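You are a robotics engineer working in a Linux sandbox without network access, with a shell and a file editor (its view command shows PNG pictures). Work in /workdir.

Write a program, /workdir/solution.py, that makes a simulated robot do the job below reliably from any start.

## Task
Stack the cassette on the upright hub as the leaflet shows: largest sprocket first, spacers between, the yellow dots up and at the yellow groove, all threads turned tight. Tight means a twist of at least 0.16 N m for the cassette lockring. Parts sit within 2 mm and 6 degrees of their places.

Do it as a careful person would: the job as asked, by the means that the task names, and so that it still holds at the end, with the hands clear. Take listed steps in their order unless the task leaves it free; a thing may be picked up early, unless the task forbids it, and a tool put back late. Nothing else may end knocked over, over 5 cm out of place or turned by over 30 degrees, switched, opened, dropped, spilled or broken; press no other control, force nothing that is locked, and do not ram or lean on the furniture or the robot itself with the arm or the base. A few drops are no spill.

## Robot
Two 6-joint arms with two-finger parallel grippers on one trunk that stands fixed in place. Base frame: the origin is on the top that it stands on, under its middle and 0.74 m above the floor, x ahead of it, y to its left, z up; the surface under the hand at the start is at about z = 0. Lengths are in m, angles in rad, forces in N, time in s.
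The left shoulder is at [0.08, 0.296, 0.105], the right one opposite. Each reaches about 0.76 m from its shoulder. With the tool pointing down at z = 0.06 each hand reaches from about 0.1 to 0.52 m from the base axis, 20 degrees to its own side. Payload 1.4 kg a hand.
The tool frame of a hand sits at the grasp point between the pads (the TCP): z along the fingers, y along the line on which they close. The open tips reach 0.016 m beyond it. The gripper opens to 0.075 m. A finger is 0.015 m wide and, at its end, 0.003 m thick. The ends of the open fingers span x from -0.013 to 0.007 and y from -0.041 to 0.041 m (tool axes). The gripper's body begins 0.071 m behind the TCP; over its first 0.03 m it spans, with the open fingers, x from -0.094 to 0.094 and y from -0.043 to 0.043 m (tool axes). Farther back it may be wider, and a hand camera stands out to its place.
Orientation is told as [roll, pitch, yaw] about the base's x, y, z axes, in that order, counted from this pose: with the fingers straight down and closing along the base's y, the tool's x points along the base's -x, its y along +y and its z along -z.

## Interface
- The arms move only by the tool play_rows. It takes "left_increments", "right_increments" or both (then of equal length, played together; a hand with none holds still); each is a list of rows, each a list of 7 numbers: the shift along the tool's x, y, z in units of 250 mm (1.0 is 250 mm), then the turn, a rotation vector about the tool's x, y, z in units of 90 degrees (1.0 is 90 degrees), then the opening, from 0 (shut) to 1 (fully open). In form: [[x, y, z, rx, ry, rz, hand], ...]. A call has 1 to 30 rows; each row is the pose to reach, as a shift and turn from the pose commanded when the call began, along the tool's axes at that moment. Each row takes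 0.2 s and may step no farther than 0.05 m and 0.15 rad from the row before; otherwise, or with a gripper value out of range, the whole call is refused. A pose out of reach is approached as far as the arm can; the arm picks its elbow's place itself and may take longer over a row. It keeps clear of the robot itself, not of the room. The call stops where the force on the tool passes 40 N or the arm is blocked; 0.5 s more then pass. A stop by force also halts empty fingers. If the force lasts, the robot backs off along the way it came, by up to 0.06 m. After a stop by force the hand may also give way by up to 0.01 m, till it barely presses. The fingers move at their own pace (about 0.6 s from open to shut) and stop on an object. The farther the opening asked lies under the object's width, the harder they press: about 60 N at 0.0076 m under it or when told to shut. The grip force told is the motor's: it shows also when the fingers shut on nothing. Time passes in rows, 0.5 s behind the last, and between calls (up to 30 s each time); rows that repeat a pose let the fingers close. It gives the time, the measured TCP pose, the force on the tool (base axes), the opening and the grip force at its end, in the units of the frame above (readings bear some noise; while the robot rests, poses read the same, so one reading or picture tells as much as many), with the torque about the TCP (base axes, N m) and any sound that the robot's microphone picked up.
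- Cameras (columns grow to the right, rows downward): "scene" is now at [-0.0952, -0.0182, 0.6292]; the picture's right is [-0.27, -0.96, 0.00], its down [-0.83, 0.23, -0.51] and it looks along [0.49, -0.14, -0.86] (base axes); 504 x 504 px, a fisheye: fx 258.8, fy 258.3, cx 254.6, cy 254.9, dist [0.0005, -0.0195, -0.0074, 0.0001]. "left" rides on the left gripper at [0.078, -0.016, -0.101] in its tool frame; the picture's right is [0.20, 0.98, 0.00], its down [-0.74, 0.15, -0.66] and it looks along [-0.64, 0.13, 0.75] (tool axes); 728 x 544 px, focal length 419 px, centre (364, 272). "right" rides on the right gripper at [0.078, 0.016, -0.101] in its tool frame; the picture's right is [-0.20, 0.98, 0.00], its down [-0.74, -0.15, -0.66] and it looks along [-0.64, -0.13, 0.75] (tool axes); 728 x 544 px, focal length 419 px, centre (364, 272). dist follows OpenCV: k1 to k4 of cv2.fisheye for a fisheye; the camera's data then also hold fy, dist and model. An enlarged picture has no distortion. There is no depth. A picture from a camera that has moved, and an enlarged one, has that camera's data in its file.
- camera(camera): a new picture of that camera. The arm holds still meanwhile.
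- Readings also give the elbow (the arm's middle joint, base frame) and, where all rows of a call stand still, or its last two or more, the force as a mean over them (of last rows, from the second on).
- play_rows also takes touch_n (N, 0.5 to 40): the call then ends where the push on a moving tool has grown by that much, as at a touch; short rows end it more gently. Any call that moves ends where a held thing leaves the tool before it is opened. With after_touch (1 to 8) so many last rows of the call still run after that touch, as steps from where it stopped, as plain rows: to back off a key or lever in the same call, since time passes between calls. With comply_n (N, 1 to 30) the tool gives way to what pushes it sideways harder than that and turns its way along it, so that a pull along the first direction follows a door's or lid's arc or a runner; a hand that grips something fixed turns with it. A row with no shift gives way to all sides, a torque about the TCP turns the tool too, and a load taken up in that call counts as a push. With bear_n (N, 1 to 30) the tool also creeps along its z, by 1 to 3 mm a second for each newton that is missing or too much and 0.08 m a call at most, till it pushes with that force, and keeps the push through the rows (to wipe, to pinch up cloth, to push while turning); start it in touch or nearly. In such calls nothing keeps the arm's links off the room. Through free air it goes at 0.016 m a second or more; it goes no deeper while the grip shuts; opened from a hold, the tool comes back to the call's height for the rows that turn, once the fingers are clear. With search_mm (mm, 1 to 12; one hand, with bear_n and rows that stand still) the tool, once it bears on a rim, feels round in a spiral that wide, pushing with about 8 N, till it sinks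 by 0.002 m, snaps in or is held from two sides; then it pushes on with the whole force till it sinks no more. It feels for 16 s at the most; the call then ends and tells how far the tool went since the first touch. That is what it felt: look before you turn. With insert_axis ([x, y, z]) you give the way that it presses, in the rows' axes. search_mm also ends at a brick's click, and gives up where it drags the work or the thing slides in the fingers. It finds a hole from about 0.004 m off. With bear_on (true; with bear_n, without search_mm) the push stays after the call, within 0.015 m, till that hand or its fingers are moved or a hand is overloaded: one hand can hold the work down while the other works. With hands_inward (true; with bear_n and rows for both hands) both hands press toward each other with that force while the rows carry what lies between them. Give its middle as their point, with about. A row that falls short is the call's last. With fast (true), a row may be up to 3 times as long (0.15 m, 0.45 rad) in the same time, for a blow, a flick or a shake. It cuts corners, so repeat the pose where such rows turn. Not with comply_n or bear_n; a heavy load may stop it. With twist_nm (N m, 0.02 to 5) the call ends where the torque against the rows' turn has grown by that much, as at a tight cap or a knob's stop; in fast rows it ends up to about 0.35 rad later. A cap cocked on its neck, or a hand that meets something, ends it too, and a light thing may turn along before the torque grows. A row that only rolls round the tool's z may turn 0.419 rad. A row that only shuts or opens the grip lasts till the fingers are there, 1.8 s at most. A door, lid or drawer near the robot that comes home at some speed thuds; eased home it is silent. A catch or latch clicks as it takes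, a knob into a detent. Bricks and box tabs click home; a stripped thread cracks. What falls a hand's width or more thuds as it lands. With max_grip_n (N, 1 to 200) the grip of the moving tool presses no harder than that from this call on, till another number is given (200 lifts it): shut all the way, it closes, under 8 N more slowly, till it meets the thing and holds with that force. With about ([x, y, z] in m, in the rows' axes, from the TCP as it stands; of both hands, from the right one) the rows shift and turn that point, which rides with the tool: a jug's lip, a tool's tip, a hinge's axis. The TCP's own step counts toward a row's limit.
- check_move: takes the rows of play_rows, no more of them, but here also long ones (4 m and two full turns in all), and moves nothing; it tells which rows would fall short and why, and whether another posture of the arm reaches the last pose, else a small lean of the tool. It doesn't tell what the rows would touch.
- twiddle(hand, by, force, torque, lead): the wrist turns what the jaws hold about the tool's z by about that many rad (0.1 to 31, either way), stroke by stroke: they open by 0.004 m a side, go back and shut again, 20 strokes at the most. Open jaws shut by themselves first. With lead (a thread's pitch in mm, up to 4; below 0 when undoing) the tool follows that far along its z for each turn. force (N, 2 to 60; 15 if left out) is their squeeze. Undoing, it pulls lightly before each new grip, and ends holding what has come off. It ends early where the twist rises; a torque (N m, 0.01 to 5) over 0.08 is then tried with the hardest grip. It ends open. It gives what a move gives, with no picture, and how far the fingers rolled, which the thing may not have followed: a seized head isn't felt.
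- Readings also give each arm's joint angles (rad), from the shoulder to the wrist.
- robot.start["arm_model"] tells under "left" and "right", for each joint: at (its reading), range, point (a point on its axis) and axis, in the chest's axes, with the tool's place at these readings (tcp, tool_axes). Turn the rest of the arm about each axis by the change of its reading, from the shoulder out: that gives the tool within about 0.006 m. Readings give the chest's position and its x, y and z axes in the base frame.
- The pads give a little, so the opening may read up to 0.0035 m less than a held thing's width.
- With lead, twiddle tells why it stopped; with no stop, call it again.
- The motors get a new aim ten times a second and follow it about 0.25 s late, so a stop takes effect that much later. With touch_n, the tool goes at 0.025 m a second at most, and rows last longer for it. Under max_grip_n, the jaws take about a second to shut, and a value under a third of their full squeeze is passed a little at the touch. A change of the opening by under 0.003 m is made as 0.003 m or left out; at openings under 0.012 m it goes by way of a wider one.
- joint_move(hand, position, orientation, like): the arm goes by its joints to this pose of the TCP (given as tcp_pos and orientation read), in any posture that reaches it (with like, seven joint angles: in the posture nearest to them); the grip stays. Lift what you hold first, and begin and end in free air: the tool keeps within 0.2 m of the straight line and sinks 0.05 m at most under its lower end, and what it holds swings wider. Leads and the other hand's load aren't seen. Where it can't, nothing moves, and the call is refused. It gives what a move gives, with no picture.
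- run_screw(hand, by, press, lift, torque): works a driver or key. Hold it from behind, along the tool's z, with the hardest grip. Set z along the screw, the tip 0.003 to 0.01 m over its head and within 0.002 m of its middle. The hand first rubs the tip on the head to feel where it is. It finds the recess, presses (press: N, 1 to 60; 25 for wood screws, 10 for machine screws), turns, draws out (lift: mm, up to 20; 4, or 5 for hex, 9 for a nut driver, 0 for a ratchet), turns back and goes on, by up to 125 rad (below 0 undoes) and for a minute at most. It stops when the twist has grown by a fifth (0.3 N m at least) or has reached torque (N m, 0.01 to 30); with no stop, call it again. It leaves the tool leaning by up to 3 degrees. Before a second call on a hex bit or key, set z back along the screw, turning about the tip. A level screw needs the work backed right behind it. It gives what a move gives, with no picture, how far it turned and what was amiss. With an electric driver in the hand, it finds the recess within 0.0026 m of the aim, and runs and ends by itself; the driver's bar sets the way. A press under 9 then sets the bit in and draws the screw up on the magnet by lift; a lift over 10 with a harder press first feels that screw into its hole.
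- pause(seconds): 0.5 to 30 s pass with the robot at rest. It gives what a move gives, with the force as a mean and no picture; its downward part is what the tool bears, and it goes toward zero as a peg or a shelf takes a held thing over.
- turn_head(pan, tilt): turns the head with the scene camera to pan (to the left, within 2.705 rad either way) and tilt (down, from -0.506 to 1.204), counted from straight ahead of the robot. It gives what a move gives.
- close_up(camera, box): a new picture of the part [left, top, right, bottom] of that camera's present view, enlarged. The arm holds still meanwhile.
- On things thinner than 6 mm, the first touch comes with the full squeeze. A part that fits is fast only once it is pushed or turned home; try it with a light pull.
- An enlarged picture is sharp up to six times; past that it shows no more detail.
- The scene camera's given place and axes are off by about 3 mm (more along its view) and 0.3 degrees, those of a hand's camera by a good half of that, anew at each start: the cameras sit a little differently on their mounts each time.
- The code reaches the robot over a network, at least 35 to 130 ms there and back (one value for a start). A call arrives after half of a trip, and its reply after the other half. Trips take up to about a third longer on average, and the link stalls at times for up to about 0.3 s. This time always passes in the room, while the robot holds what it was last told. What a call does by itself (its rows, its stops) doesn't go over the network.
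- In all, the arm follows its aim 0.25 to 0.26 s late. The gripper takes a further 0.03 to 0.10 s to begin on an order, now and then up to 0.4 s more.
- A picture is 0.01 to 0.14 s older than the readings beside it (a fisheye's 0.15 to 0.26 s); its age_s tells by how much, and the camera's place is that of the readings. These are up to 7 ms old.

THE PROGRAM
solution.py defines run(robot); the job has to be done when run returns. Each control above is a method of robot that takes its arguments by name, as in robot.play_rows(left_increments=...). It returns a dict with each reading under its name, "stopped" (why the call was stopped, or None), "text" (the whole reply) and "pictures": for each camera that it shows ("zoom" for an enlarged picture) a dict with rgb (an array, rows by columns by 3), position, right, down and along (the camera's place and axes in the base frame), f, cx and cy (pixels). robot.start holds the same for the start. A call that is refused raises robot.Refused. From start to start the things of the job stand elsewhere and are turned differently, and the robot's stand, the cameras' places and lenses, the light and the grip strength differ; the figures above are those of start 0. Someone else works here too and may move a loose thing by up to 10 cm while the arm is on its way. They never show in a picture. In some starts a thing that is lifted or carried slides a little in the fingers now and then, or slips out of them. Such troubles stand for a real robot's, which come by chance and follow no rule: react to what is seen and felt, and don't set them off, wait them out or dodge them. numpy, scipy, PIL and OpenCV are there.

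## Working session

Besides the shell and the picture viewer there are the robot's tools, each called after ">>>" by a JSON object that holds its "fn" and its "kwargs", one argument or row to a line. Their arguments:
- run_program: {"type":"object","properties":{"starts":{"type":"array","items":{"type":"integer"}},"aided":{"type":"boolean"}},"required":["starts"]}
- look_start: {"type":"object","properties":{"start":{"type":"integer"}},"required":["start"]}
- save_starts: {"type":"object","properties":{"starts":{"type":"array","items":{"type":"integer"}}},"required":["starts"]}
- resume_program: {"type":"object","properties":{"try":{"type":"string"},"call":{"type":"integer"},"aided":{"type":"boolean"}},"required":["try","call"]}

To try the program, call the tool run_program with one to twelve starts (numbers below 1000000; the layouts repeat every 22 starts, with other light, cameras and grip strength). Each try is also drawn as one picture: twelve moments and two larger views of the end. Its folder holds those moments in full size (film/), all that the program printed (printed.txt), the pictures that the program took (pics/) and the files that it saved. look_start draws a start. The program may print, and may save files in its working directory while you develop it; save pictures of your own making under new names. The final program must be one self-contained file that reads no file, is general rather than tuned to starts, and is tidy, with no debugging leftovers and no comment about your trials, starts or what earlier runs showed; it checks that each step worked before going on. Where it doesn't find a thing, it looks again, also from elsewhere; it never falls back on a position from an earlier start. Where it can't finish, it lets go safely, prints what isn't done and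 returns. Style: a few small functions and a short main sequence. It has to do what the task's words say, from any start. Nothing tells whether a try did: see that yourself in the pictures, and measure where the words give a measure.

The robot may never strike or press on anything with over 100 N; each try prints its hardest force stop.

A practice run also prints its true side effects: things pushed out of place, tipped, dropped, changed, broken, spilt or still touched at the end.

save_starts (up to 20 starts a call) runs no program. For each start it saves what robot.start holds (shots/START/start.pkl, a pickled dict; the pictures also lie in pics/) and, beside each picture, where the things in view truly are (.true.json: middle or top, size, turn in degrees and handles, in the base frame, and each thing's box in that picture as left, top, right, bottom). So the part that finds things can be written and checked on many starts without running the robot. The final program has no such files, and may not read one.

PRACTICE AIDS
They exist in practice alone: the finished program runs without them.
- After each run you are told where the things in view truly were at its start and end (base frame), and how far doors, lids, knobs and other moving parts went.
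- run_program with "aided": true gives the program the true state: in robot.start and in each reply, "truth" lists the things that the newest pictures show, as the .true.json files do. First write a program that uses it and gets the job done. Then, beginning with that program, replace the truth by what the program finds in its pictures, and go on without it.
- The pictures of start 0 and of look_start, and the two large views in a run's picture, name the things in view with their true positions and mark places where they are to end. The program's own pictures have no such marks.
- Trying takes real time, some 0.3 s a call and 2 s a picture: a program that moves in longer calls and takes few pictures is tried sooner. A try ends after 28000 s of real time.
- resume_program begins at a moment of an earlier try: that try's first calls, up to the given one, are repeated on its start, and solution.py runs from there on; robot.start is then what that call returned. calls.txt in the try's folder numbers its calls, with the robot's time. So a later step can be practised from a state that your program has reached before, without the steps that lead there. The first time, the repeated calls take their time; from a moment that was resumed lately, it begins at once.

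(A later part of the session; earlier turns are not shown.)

View /workdir/tmp/a.png

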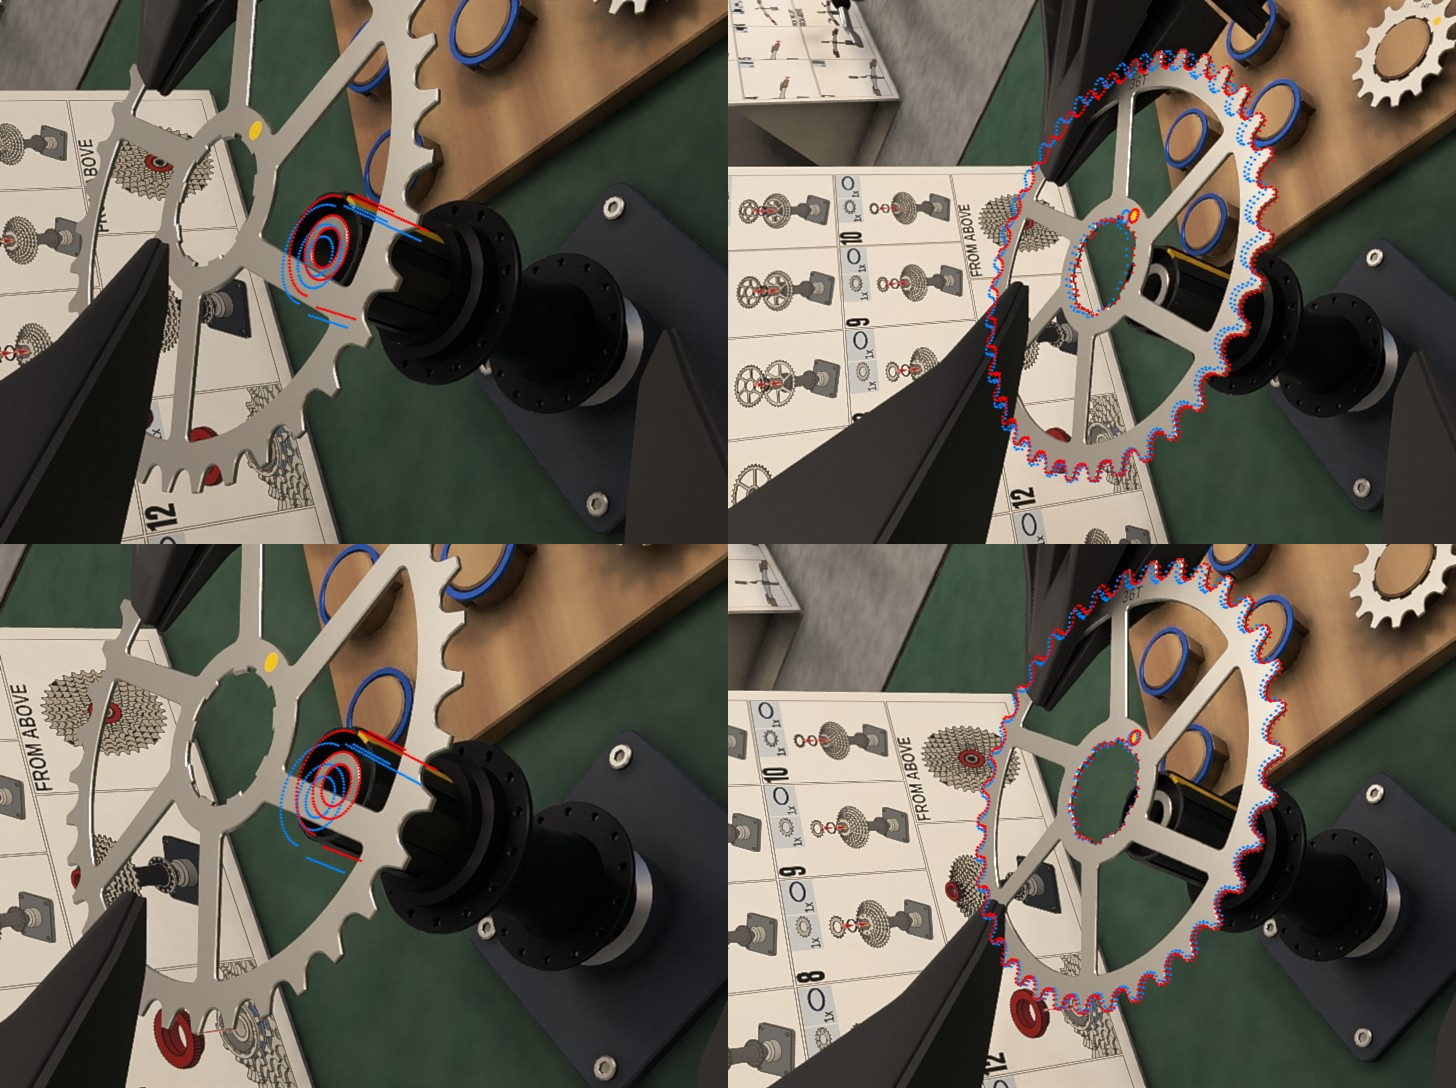

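```bash
cd /workdir; ls; wc -l src/*.py; cat solution.py; cat dev.py; cat build.py
```

```text
__pycache__
build.py
dev.py
fake.py
lib0.py
lib1.py
lib2.py
lib3.py
lib4.py
main.py
models.py
pics
runs
see.py
sheet.py
shots
solution.py
src
start0
tmp
vis1.py
  154 src/a_geo.py
  223 src/b_arm.py
  138 src/c_see.py
  183 src/d_models.py
   70 src/e_survey.py
   76 src/f_bench.py
  153 src/g_plan.py
  117 src/h_rack.py
  138 src/i_hub.py
 1252 total
import sys; sys.path.insert(0,'/workdir')
from dev import *
import resource,traceback
def run(robot):
    robot=Rec(robot)
    bench=Bench(robot);prepare(bench)
    try:
        for i,part in enumerate(bench.parts[:-1]):
            checkpoint(str(i),bench)
            r=stack(bench,part)
            if r is None or abs(r[2,3]-part.seat)>0.004: break
    except Trouble as e: note('TROUBLE',e,[x.name for x in traceback.extract_tb(e.__traceback__)][2:])
    checkpoint('end',bench)
    note('mem',resource.getrusage(0).ru_maxrss//1024,'cpu',time.process_time())
"""dev harness: logging, overlays, checkpoints"""
import sys; sys.path.insert(0,'/workdir')
import main,pickle,time,os,glob,inspect
from main import *
np.set_printoptions(precision=2,suppress=True,linewidth=220)
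class S: n=0;t=0;pic=0;truth={};keep=True;t0=time.time()
def note(*a): print(f'[{S.n} {S.t:.0f}s {time.time()-S.t0:.0f}r]',*a,file=open('log.txt','a'))
def mm(T): 
    v=untwist(T);return f'{(v[:3]*1000).round(1)} {np.degrees(v[3:]).round(1)}'
class Rec:
    def __init__(s,robot): s.r=robot;s.start=robot.start;s.Refused=robot.Refused;s.see(robot.start)
    def see(s,r):
        for t in r.get('truth',[]) or []: S.truth[t.get('name')]=t
    def __getattr__(s,name):
        if name.startswith('__'): raise AttributeError(name)
        f=getattr(s.r,name)
        def g(**k):
            r=f(**k);S.n+=1;S.t=r.get('time',S.t);s.see(r)
            snd=[l for l in r['text'].split('\n') if 'sound' in l or 'heard' in l]
            if r.get('stopped') or snd: note('  !!',name,r.get('stopped'),snd)
            return r
        return g
    def __reduce__(s): return (int,())
_fit=View.fit
def overlay(view,model,Ts):
    im=cv2.cvtColor(view.picture['rgb'],cv2.COLOR_RGB2BGR).copy()
    for T,c in zip(Ts,((255,128,0),(0,0,255))):
        for name,e in model:
            for u,v in view.outline(e,T)[1].clip(-999,3000): cv2.circle(im,(int(round(u*8)),int(round(v*8))),6,c,-1,cv2.LINE_AA,3)
    return im
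def report(self,model,guess,f):
    g=guess.reshape(-1,4,4);g=g[len(g)//2]
    who=inspect.stack()[2].function;S.pic+=1
    note(f'f{S.pic:03d}',who,'share',round(f.share,2),'off',mm(inv(g)@f.place),'at',(f.place[:3,3]*1000).round(1))
    cv2.imwrite(f'f{S.pic:03d}_{who}.jpg',overlay(self,model,[g,f.place]),[1,90])
    if S.keep: pickle.dump((dict(self.picture,rgb=cv2.imencode('.png',self.picture['rgb'])[1]),self.place,guess,f.place),open(f'f{S.pic:03d}.pkl','wb'))
def fit(self,model,guess,*a,**k):
    f=_fit(self,model,guess,*a,**k)
    if not S.inside: report(self,model,guess,f)
    return f
def find(self,mark,model,guess,*a,**k):
    S.inside=True;f=_find(self,mark,model,guess,*a,**k);S.inside=False
    report(self,model,guess,f)
    return f
_find=View.find;S.inside=False
View.fit=fit;View.find=find
def state(a,msg=''):
    note(msg,a.hand,'P',(a.tool[:3,3]*1000).round(1),'lag',((a.tool[:3,3]-a.aim[:3,3])*1000).round(1),np.degrees(untwist(a.tool@inv(a.aim))[3:]).round(1),'F',a.reply[a.hand+'_wrist_force'],'w',round(a.width*1000,1),a.reply[a.hand+'_gripper_force'])
import copyreg,types
def checkpoint(name,bench,**extra):
    ms=[(p.model,p.mark) for p in bench.parts]
    for p in bench.parts: p.model=p.mark=None
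    pickle.dump((S.n,S.pic,bench,extra),open(f'ck_{name}.pkl','wb'));note('CHECKPOINT',name,'call',S.n)
    for p,m in zip(bench.parts,ms): p.model,p.mark=m
def restore(robot,run,name):
    path=sorted(glob.glob(f'/workdir/runs/{run}*/ck_{name}.pkl'))[0]
    S.n,S.pic,bench,extra=pickle.load(open(path,'rb'));bench.robot=robot
    for a in bench.arms: a.robot=robot
    for p,q in zip(bench.parts,cassette()): p.model,p.mark,p.seat,p.peg=q.model,q.mark,q.seat,q.peg
    return bench,extra
def spy(name):
    if not hasattr(main,name): return
    f=getattr(main,name)
    def g(*a,**k):
        t=time.time();r=f(*a,**k)
        if name=='plan_pinch':
            arm,grip,angle=r;back=-grip[:3,2];tip=(grip@pose(0.016*Z))[:3,3]
            note('plan',a[1].teeth,arm.hand,'from',round(np.degrees(np.arctan2(back[1],back[0]))),'tip',round(np.degrees(np.arctan2(tip[1],tip[0]))),'side',round(grip[2,1]),'turn',round(np.degrees(angle)),'rolled',round(np.degrees(a[1].rolled),1),round(time.time()-t,1))
        elif name=='plan_edge_grip':
            arm,grip,T=r;note('plan',a[1].name,arm.hand,'lean',round(np.degrees(np.arccos(-grip[2,2]))),'head',round(np.degrees(np.arctan2(grip[1,2],grip[0,2]))),'turn',round(np.degrees(heading(T))),round(time.time()-t,1))
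        elif name=='slip_on': S.hub=a[1];note('slip_on ->',round(r*1000,1),'depth',round(a[4]*1000,1))
        elif name=='wiggle':
            arm,grip=a[:2];hub=inspect.stack()[1].frame.f_locals.get('hub')
            if hub is not None: note('  wiggle',a[3:],'part',mm(inv(hub)@arm.tool@inv(grip)),'aim',mm(inv(hub)@arm.aim@inv(grip)),'F',arm.reply[arm.hand+'_wrist_force'],'w',round(arm.width*1000,1))
        elif name=='find_stacked': note('STACKED',a[1].name,None if r is None else mm(lifted(r,-a[1].seat)))
        elif name=='calibrate': note('error',a[1].hand,np.degrees(a[1].error[:6]),a[1].error[6:]*1000)
        elif name=='seen_pinch': note('grip change',mm(a[2]@inv(r)))
        else:
            for x in list(a)+(list(r) if isinstance(r,tuple) else []):
                if isinstance(x,Arm): state(x,name)
        return r
    setattr(main,name,g);globals()[name]=g
for n in ('plan_pinch','pinch_racked','roll_in_slot','lift_from_slot','plan_edge_grip','slip_on','wiggle','find_stacked','calibrate','seen_pinch','fetch_pegged'): spy(n)

_play=Arm.play
def play(self,poses,*a,**k):
    r=_play(self,poses,*a,**k)
    if S.verbose: state(self,'   '+inspect.stack()[2].function+'/'+inspect.stack()[3].function)
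    return r
Arm.play=play;S.verbose=False
import glob
open('/workdir/main.py','w').write(''.join(open(f).read() for f in sorted(glob.glob('/workdir/src/*.py'))))
```

```bash
cd /workdir; cat src/a_geo.py src/b_arm.py
```

```text
"""Stacks the ten-speed cassette on its hub and turns the lockring tight."""
import itertools

import cv2
import numpy as np
from numpy.linalg import inv, norm
from scipy import ndimage, optimize
from scipy.spatial.transform import Rotation

X, Y, Z = np.eye(3)
RANDOM = np.random.default_rng(0)


class Trouble(Exception):
    """A step did not work."""


# ---------------------------------------------------------------- poses (4 x 4, also in batches)

def pose(place=(0, 0, 0), axes=np.eye(3)):
    place, axes = np.asarray(place, float), np.asarray(axes)
    T = np.zeros(np.broadcast_shapes(place.shape[:-1], axes.shape[:-2]) + (4, 4))
    T[..., :3, :3], T[..., :3, 3], T[..., 3, 3] = axes, place, 1
    return T


def turn(axis, angle):
    K = np.cross(np.eye(3), axis)
    angle = np.asarray(angle, float)[..., None, None]
    return pose(axes=np.eye(3) + np.sin(angle) * K + (1 - np.cos(angle)) * K @ K)


def twist(v):
    return pose(v[..., :3], Rotation.from_rotvec(v[..., 3:]).as_matrix())


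def untwist(T):
    return np.concatenate([T[..., :3, 3], Rotation.from_matrix(T[..., :3, :3]).as_rotvec()], -1)


def moved(T, by):
    return pose(by) @ T


def lifted(T, height):
    return moved(T, np.multiply.outer(height, Z))


def apply(T, points):
    return points @ np.swapaxes(T[..., :3, :3], -1, -2) + T[..., None, :3, 3]


def unit(v):
    return v / (norm(v, axis=-1, keepdims=True) + 1e-12)


def heading(T):
    return np.arctan2(T[1, 0], T[0, 0])


def level(T):
    return pose(T[:3, 3]) @ turn(Z, heading(T))


def wrap(angle):
    return (angle + np.pi) % (2 * np.pi) - np.pi


def grid(*values):
    return [v.ravel() for v in np.meshgrid(*values, indexing="ij")]


def line(start, end, step=0.02, angle=0.1):
    """The poses of a straight move, without its start."""
    v = untwist(inv(start) @ end)
    n = int(max(norm(v[:3]) / step, norm(v[3:]) / angle)) + 1
    return start @ twist(np.outer(np.arange(1, n + 1) / n, v))


# ---------------------------------------------------------------- kinematics of an arm

DOWN = pose(axes=np.diag([-1.0, 1, -1]))
FLANGE = pose([0.1663, 0, -0.044]) @ turn(Y, np.pi / 2)
UPPER_ARM, FOREARM, BEND = 0.264, np.hypot(0.245, 0.06), np.arctan2(0.06, 0.245)
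LOW = np.array([-2.58, -1.536, 0.35, -1.536, -1.536, -2.059])
HIGH = np.array([2.58, 2.059, 3.054, 1.536, 1.536, 2.059])


def links(base, q):
    """The poses of upper arm, forearm, wrist and tool."""
    upper = pose(base) @ turn(Z, q[..., 0]) @ pose([0.02, 0, 0]) @ turn(Y, q[..., 1])
    fore = upper @ pose([0, 0, UPPER_ARM]) @ turn(Y, q[..., 2] - np.pi / 2)
    wrist = fore @ pose([0.245, 0, 0.06]) @ turn(Y, q[..., 3])
    return upper, fore, wrist, wrist @ pose([0.074, 0, 0]) @ turn(Z, q[..., 4]) @ turn(X, q[..., 5]) @ FLANGE


def joints(base, T):
    """The joint angles for a tool pose; out of reach they lie beyond the elbow's range."""
    W = T @ inv(FLANGE)
    x, y, z = np.moveaxis(W[..., :3, 3] - base, -1, 0)
    swing = np.arctan2(y, x)
    M = turn(Z, -swing) @ W
    pitch = np.arctan2(-M[..., 2, 0], M[..., 0, 0])
    out, up = np.hypot(x, y) - 0.02 - 0.074 * np.cos(pitch), z + 0.074 * np.sin(pitch)
    elbow = np.arccos(np.clip((out**2 + up**2 - UPPER_ARM**2 - FOREARM**2) / (2 * UPPER_ARM * FOREARM), -1, 1))
    shoulder = np.arctan2(out, up) - np.arctan2(FOREARM * np.sin(elbow), UPPER_ARM + FOREARM * np.cos(elbow))
    return np.stack([swing, shoulder, elbow + BEND, pitch - shoulder - elbow - BEND + np.pi / 2,
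                     np.arcsin(np.clip(M[..., 1, 0], -1, 1)), np.arctan2(-M[..., 1, 2], M[..., 1, 1])], -1)


class Solid:
    """An obstacle: a box with the given half sizes, rounded about its z by radius."""

    def __init__(self, place, half, radius=0.0):
        self.inverse, self.half, self.radius = inv(place), np.array(half), radius

    def gap(self, balls):
        d = abs(apply(self.inverse, balls[..., :3])) - self.half
        side = np.hypot(np.maximum(d[..., 0], 0), np.maximum(d[..., 1], 0)) - self.radius
        return (np.hypot(np.maximum(side, 0), np.maximum(d[..., 2], 0)) - balls[..., 3]).min(-1)


def post(place, radius, bottom, top):
    return Solid(pose([place[0], place[1], (bottom + top) / 2]), [0, 0, (top - bottom) / 2], radius)


def carried(T, balls):
    centres = apply(T, balls[:, :3])
    return np.concatenate([centres, np.broadcast_to(balls[:, 3:], centres.shape[:-1] + (1,))], -1)


def gap_between(a, b):
    gaps = [(norm(a[..., :3] - ball[..., None, :3], axis=-1) - a[..., 3] - ball[..., 3:]).min(-1)
            for ball in np.moveaxis(b, -2, 0)]
    return np.min(gaps, 0)


# Balls (x, y, z, radius) that cover the links.
UPPER_BALLS = np.array([(0, 0, z, 0.042) for z in (0.07, 0.135, 0.2, 0.264)])
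FORE_BALLS = np.array([(x, 0, 0.06, 0.038) for x in (0.03, 0.085, 0.14, 0.19, 0.245)])
WRIST_BALLS = np.array([(0.04, 0, 0.02, 0.042), (0.074, 0, 0.065, 0.042)])
HAND_BALLS = np.array([(-0.044, 0, z, 0.032) for z in (-0.125, -0.165)]
                      + [(x, y, -0.083, 0.026) for x in (-0.075, -0.043, -0.011) for y in (-0.026, 0.026)])


def camera_balls(side):
    return np.array([(0.085, -0.016 * side, -0.112, 0.026), (0.035, -0.008 * side, -0.113, 0.016)])


def finger_balls(width):
    """From the roots to the two tips."""
    plate = ((-0.045, -0.05, 0.013), (-0.012, -0.048, 0.014), (-0.028, -0.027, 0.009), (-0.004, -0.024, 0.009),
             (-0.008, -0.005, 0.007), (0.001, 0.009, 0.005))
    return np.array([(x, s * (width / 2 + r / 2), z, r) for x, z, r in plate for s in (1, -1)])


# ---------------------------------------------------------------- an arm

FULL_OPENING = 0.075
ROW_UNITS = np.repeat([0.25, np.pi / 2], 3)
ERROR_SPREAD = np.r_[np.radians([1, 0.4, 0.4, 1, 1, 5]), 0.01, 0.01, 0.01]
PARKED = {"left": (1.8, -0.3, 1.5, 0.5, 0, 0), "right": (-2.0, 0.2, 1.1, 0.6, 0, 0)}
WRIST_SLACK = np.array([0, 0, 0, 0.06, 0, 0])
OUT_OF_SIGHT = (-2.45, 1.0, 0.6, -1.0, 0, 0)


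class Arm:
    """Takes and gives true poses: the readings are corrected by joint offsets and a shift of the base."""

    def __init__(self, robot, hand, obstacles):
        self.robot, self.hand, self.obstacles = robot, hand, obstacles
        self.side = 1 if hand == "left" else -1
        self.base = np.array([0.06, 0.3 * self.side, 0.105])
        self.error = np.zeros(9)
        self.reply = robot.start
        self.told = self.reading
        self.opening = min(self.width, FULL_OPENING)
        self.load = np.zeros((0, 4))
        self.other = None
        self.picture = robot.camera(camera=hand)["pictures"][hand]
        view, model = View(self.picture), finger_model(self.width)
        fingers = view.fit(model, view.slide(model, self.reading, 0.005), [0.002, 0.002, 0.002, 0.0001, 0.0001, 0.003])
        off = (inv(self.reading) @ fingers.place)[:3, 3] if fingers.share > 0.5 else np.zeros(3)
        self.mount = pose(-off) @ inv(self.reading) @ camera_pose(self.picture)

    @property
    def reading(self):
        axes = Rotation.from_euler("xyz", self.reply[self.hand + "_orientation"]).as_matrix()
        return pose(self.reply[self.hand + "_tcp_pos"], axes) @ DOWN

    @property
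    def width(self):
        return self.reply[self.hand + "_gripper_width"]

    @property
    def tool(self):
        return self.corrected(self.reading)

    @property
    def aim(self):
        return self.corrected(self.told)

    def forward(self, q):
        return links(self.base + self.error[6:], q + self.error[:6])[-1]

    def inverse(self, T):
        return joints(self.base + self.error[6:], T) - self.error[:6]

    def corrected(self, reading):
        return self.forward(joints(self.base, reading))

    def balls(self, q, width=None):
        """The balls round upper arm, forearm with wrist, camera, hand and fingers."""
        upper, fore, wrist, tool = links(self.base + self.error[6:], q + self.error[:6])
        fingers = finger_balls(max(self.width, self.opening) if width is None else width)
        return (carried(upper, UPPER_BALLS), np.concatenate([carried(fore, FORE_BALLS), carried(wrist, WRIST_BALLS)], -2),
                carried(tool, camera_balls(self.side)), carried(tool, HAND_BALLS), carried(tool, fingers))

    def room(self, q, width=None, near=()):
        """The least distance to anything, with 0.1 rad to a joint's end counting as 0.02 m.

        The fingers may touch the obstacles that are named in near."""
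        q = np.asarray(q)
        play = np.minimum(q - LOW, HIGH - q).min(-1)
        inside = np.minimum(q - LOW, HIGH + WRIST_SLACK - q).min(-1) > 0
        room = np.where(inside, 0.005 + np.maximum(0.15 * play, 0.05 * play), -0.01)
        if not inside.any():
            return room
        q = q[inside]
        upper, fore, camera, hand, fingers = self.balls(q, width)
        load = carried(self.forward(q), self.load if not near else self.load[:0])
        grip = np.concatenate([hand, fingers, load], -2)
        bulk = np.concatenate([upper, fore, camera, hand], -2)
        whole = np.concatenate([upper, fore, camera, grip], -2)
        foot, trunk = post(self.base, 0.045, 0, 0.14), post(-Y * 0.3 * self.side + X * 0.06, 0.06, 0, 0.14)
        gaps = [room[inside], foot.gap(camera) + 0.005, foot.gap(grip) - 0.02, gap_between(camera, upper) + 0.012,
                gap_between(grip, upper) - 0.01, post((0, 0), 0.035, 0, 0.2).gap(whole), trunk.gap(whole),
                norm(fore[:, -1, :2] - self.base[:2], axis=-1) - 0.08]
        gaps += [solid.gap(bulk if name in near else whole) for name, solid in self.obstacles()]
        if not near:
            other = np.concatenate(self.other.balls(self.other.inverse(self.other.tool)))
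            gaps.append(gap_between(whole, other) - 0.015)
        room[inside] = np.min(gaps, 0)
        return room

    def reachable(self, poses):
        """The joint angles for the poses; where the wrist can't bend that far, the tool leans outward."""
        for _ in range(6):
            q = self.inverse(poses)
            excess = np.maximum(q[:, 3] - HIGH[3] + 0.004, 0)
            poses = pose(poses[:, :3, 3]) @ twist(np.c_[0 * q[:, :3], polar(excess / 2, q[:, 0] - np.pi / 2)]) @ pose(axes=poses[:, :3, :3])
        return q

    def rows(self, poses, opening):
        steps = untwist(inv(self.told) @ poses) / ROW_UNITS
        return {self.hand + "_increments": [[*map(float, step), float(opening / FULL_OPENING)] for step in steps]}

    def play(self, poses, opening=None, **options):
        """Moves through the poses; tells whether it got to their end without a stop."""
        self.opening = self.opening if opening is None else opening
        poses = links(self.base, self.reachable(np.array(poses)))[-1]
        for i in range(0, len(poses), 30):
            self.reply = self.robot.play_rows(**self.rows(poses[i:i + 30], self.opening), **options)
            self.told = poses[i:i + 30][-1]
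            if self.reply["stopped"] or norm(self.told[:3, 3] - self.reading[:3, 3]) > 0.025:
                self.told = self.reading
                return False
        return True

    def follow(self, poses, opening=None, **options):
        if not self.play(poses, opening, **options):
            raise Trouble(f"the {self.hand} arm was held up")

    def move(self, T, step=0.02, opening=None, rest=0):
        self.follow([*line(self.aim, T, step)] + [T] * rest, opening)

    def grip(self, opening, **options):
        self.follow([self.aim] * 2, opening, **options)

    def relax(self):
        """Aims at where the tool is, so that it stops pushing."""
        self.follow([self.tool])

    def settle(self, T, tolerance=0.0005):
        """Aims beyond T by what the soft joints fall short of it."""
        for _ in range(5):
            miss = untwist(inv(self.tool) @ T)
            if norm(miss[:3]) < tolerance and norm(miss[3:]) < 0.01:
                return
            if norm((self.tool - self.aim)[:3, 3] / (0.008, 0.008, 0.018)) > 1:
                raise Trouble(f"the {self.hand} hand touches something")
            self.move(self.aim @ twist(miss), 0.01, rest=1)

    def clear_ways(self, starts, ends, tight):
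        """Which straight ways in joint space keep their distance; near the tight places less of it will do."""
        clear = np.ones(len(starts), bool)
        for parts in ((0.25, 0.5, 0.75, 1), np.arange(1, 32, 2) / 32, np.arange(1, 64, 2) / 64):
            q = starts[clear, None] + (ends - starts)[clear, None] * np.array(parts)[:, None]
            need = np.min([room - 0.003 + 0.04 * norm(q - place, axis=-1) for place, room in tight], 0)
            clear[clear] = (self.room(q) > np.minimum(0.018, need)).all(-1)
            if not clear.any():
                break
        return clear

    def route(self, start, goal):
        """Grows ways from both ends till two of them can be joined."""
        tight, trees = [(end, self.room(end)) for end in (start, goal)], ([[start]], [[goal]])
        tried = np.zeros((0, 0), bool)
        for _ in range(25):
            tips = [np.array([way[-1] for way in tree]) for tree in trees]
            lengths = [np.array([norm(np.diff(way, axis=0), axis=1).sum() for way in tree]) for tree in trees]
            cost = np.add.outer(*lengths) + norm(tips[0][:, None] - tips[1], axis=-1)
            tried = np.pad(tried, [(0, now - before) for now, before in zip(cost.shape, tried.shape)])
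            cost = np.where(tried, np.inf, cost * RANDOM.uniform(1, 1.3, cost.shape))
            i, j = np.unravel_index(np.argsort(cost, None)[:80], cost.shape)
            tried[i, j] = True
            for k in np.flatnonzero(self.clear_ways(tips[0][i], tips[1][j], tight)):
                return trees[0][i[k]] + trees[1][j[k]][::-1]
            for tree, own, far in zip(trees, tips, (goal, start)):
                parents, spread = RANDOM.integers(len(tree), size=60), RANDOM.uniform(0.1, 0.7, (60, 1))
                vias = own[parents] + RANDOM.uniform(0, 0.4, (60, 1)) * (far - own[parents])
                vias += spread * (RANDOM.normal(size=(60, 6)) - [0, 0.7, 0, 0, 0, 0])
                tree += [tree[parents[k]] + [vias[k]] for k in np.flatnonzero(self.clear_ways(own[parents], vias, tight))]
        raise Trouble(f"the {self.hand} arm finds no free way")

    def travel(self, T, opening=None):
        """Goes to T round the obstacles."""
        self.opening = self.opening if opening is None else opening
        way = self.route(self.inverse(self.aim), self.inverse(T))
        poses = []
        for a, b in zip(way, way[1:]):
            if norm(b - a) > 1e-6:
                fine = self.forward(np.linspace(a, b, 101))
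                steps = untwist(inv(fine[:-1]) @ fine[1:])
                rows = np.maximum(norm(steps[:, :3], axis=1) / 0.046, norm(steps[:, 3:], axis=1) / 0.14).max() * 100
                poses += [*self.forward(np.linspace(a, b, int(rows) + 2)[1:]), self.forward(b)]
        self.follow(poses or [T])

    def rise(self):
        """Takes the fingers straight up, leaning the hand outward so that the wrist can follow."""
        T, parts = self.aim, np.arange(1, 9) / 8
        across = turn(Z, self.inverse(T)[0])[:3, 1]
        self.follow(pose(T[:3, 3] + np.outer(parts, 0.16 * Z)) @ turn(across, -0.8 * parts) @ pose(axes=T[:3, :3]))

    def park(self, posture=None):
        parked = np.array(posture or PARKED[self.hand])
        if self.inverse(self.aim)[0] * self.side < abs(parked[0]) - 0.2:
            self.travel(self.forward(parked))

    def look(self, point=None, size=None):
        """A picture from the hand's camera, enlarged to a square of that size round the point."""
        if point is None:
            picture = self.robot.camera(camera=self.hand)["pictures"][self.hand]
        else:
            picture = enlarge(self.robot, self.hand, self.picture, self.tool @ self.mount, point, size)
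        axes = self.reading[:3, :3].T @ camera_pose(picture)[:3, :3]
        return View(picture, self.tool @ pose(self.mount[:3, 3], axes))

    def vantage(self, point, toward, distance, spread=0.2, near=None):
        """A free tool pose from which the camera sees the point, from about the direction toward."""
        n = 6000
        away = unit(unit(toward) + RANDOM.normal(0, spread, (n, 3)))
        far = distance * RANDOM.uniform(0.85, 1.5, n)
        aside = turn(Y, RANDOM.uniform(-0.3, 0.3, n)) @ turn(X, RANDOM.uniform(-0.35, -0.08, n))
        across = unit(np.cross(away, RANDOM.normal(size=(n, 3))))
        cameras = pose(point + away * far[:, None], np.stack([across, np.cross(across, away), -away], -1)) @ aside
        tools = cameras @ inv(self.mount)
        q = self.inverse(tools)
        room = self.room(q)
        near = self.inverse(self.aim if near is None else near)
        cost = norm(away - unit(toward), axis=1) + 0.5 * far / distance + 0.15 * norm(q - near, axis=1)
        sight = np.r_[point, 0] + np.c_[away * far[:, None], np.zeros(n)][:, None] * np.linspace(0.15, 1, 8)[:, None]
        other = np.concatenate(self.other.balls(self.other.inverse(self.other.tool))[:-1])
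        cost += 40 * np.maximum(0.04 - room, 0) + 30 * np.maximum(0.05 - gap_between(sight, other), 0)
        if room[cost.argmin()] < 0.015:
            raise Trouble(f"the {self.hand} camera can't get there")
        return tools[cost.argmin()]
```

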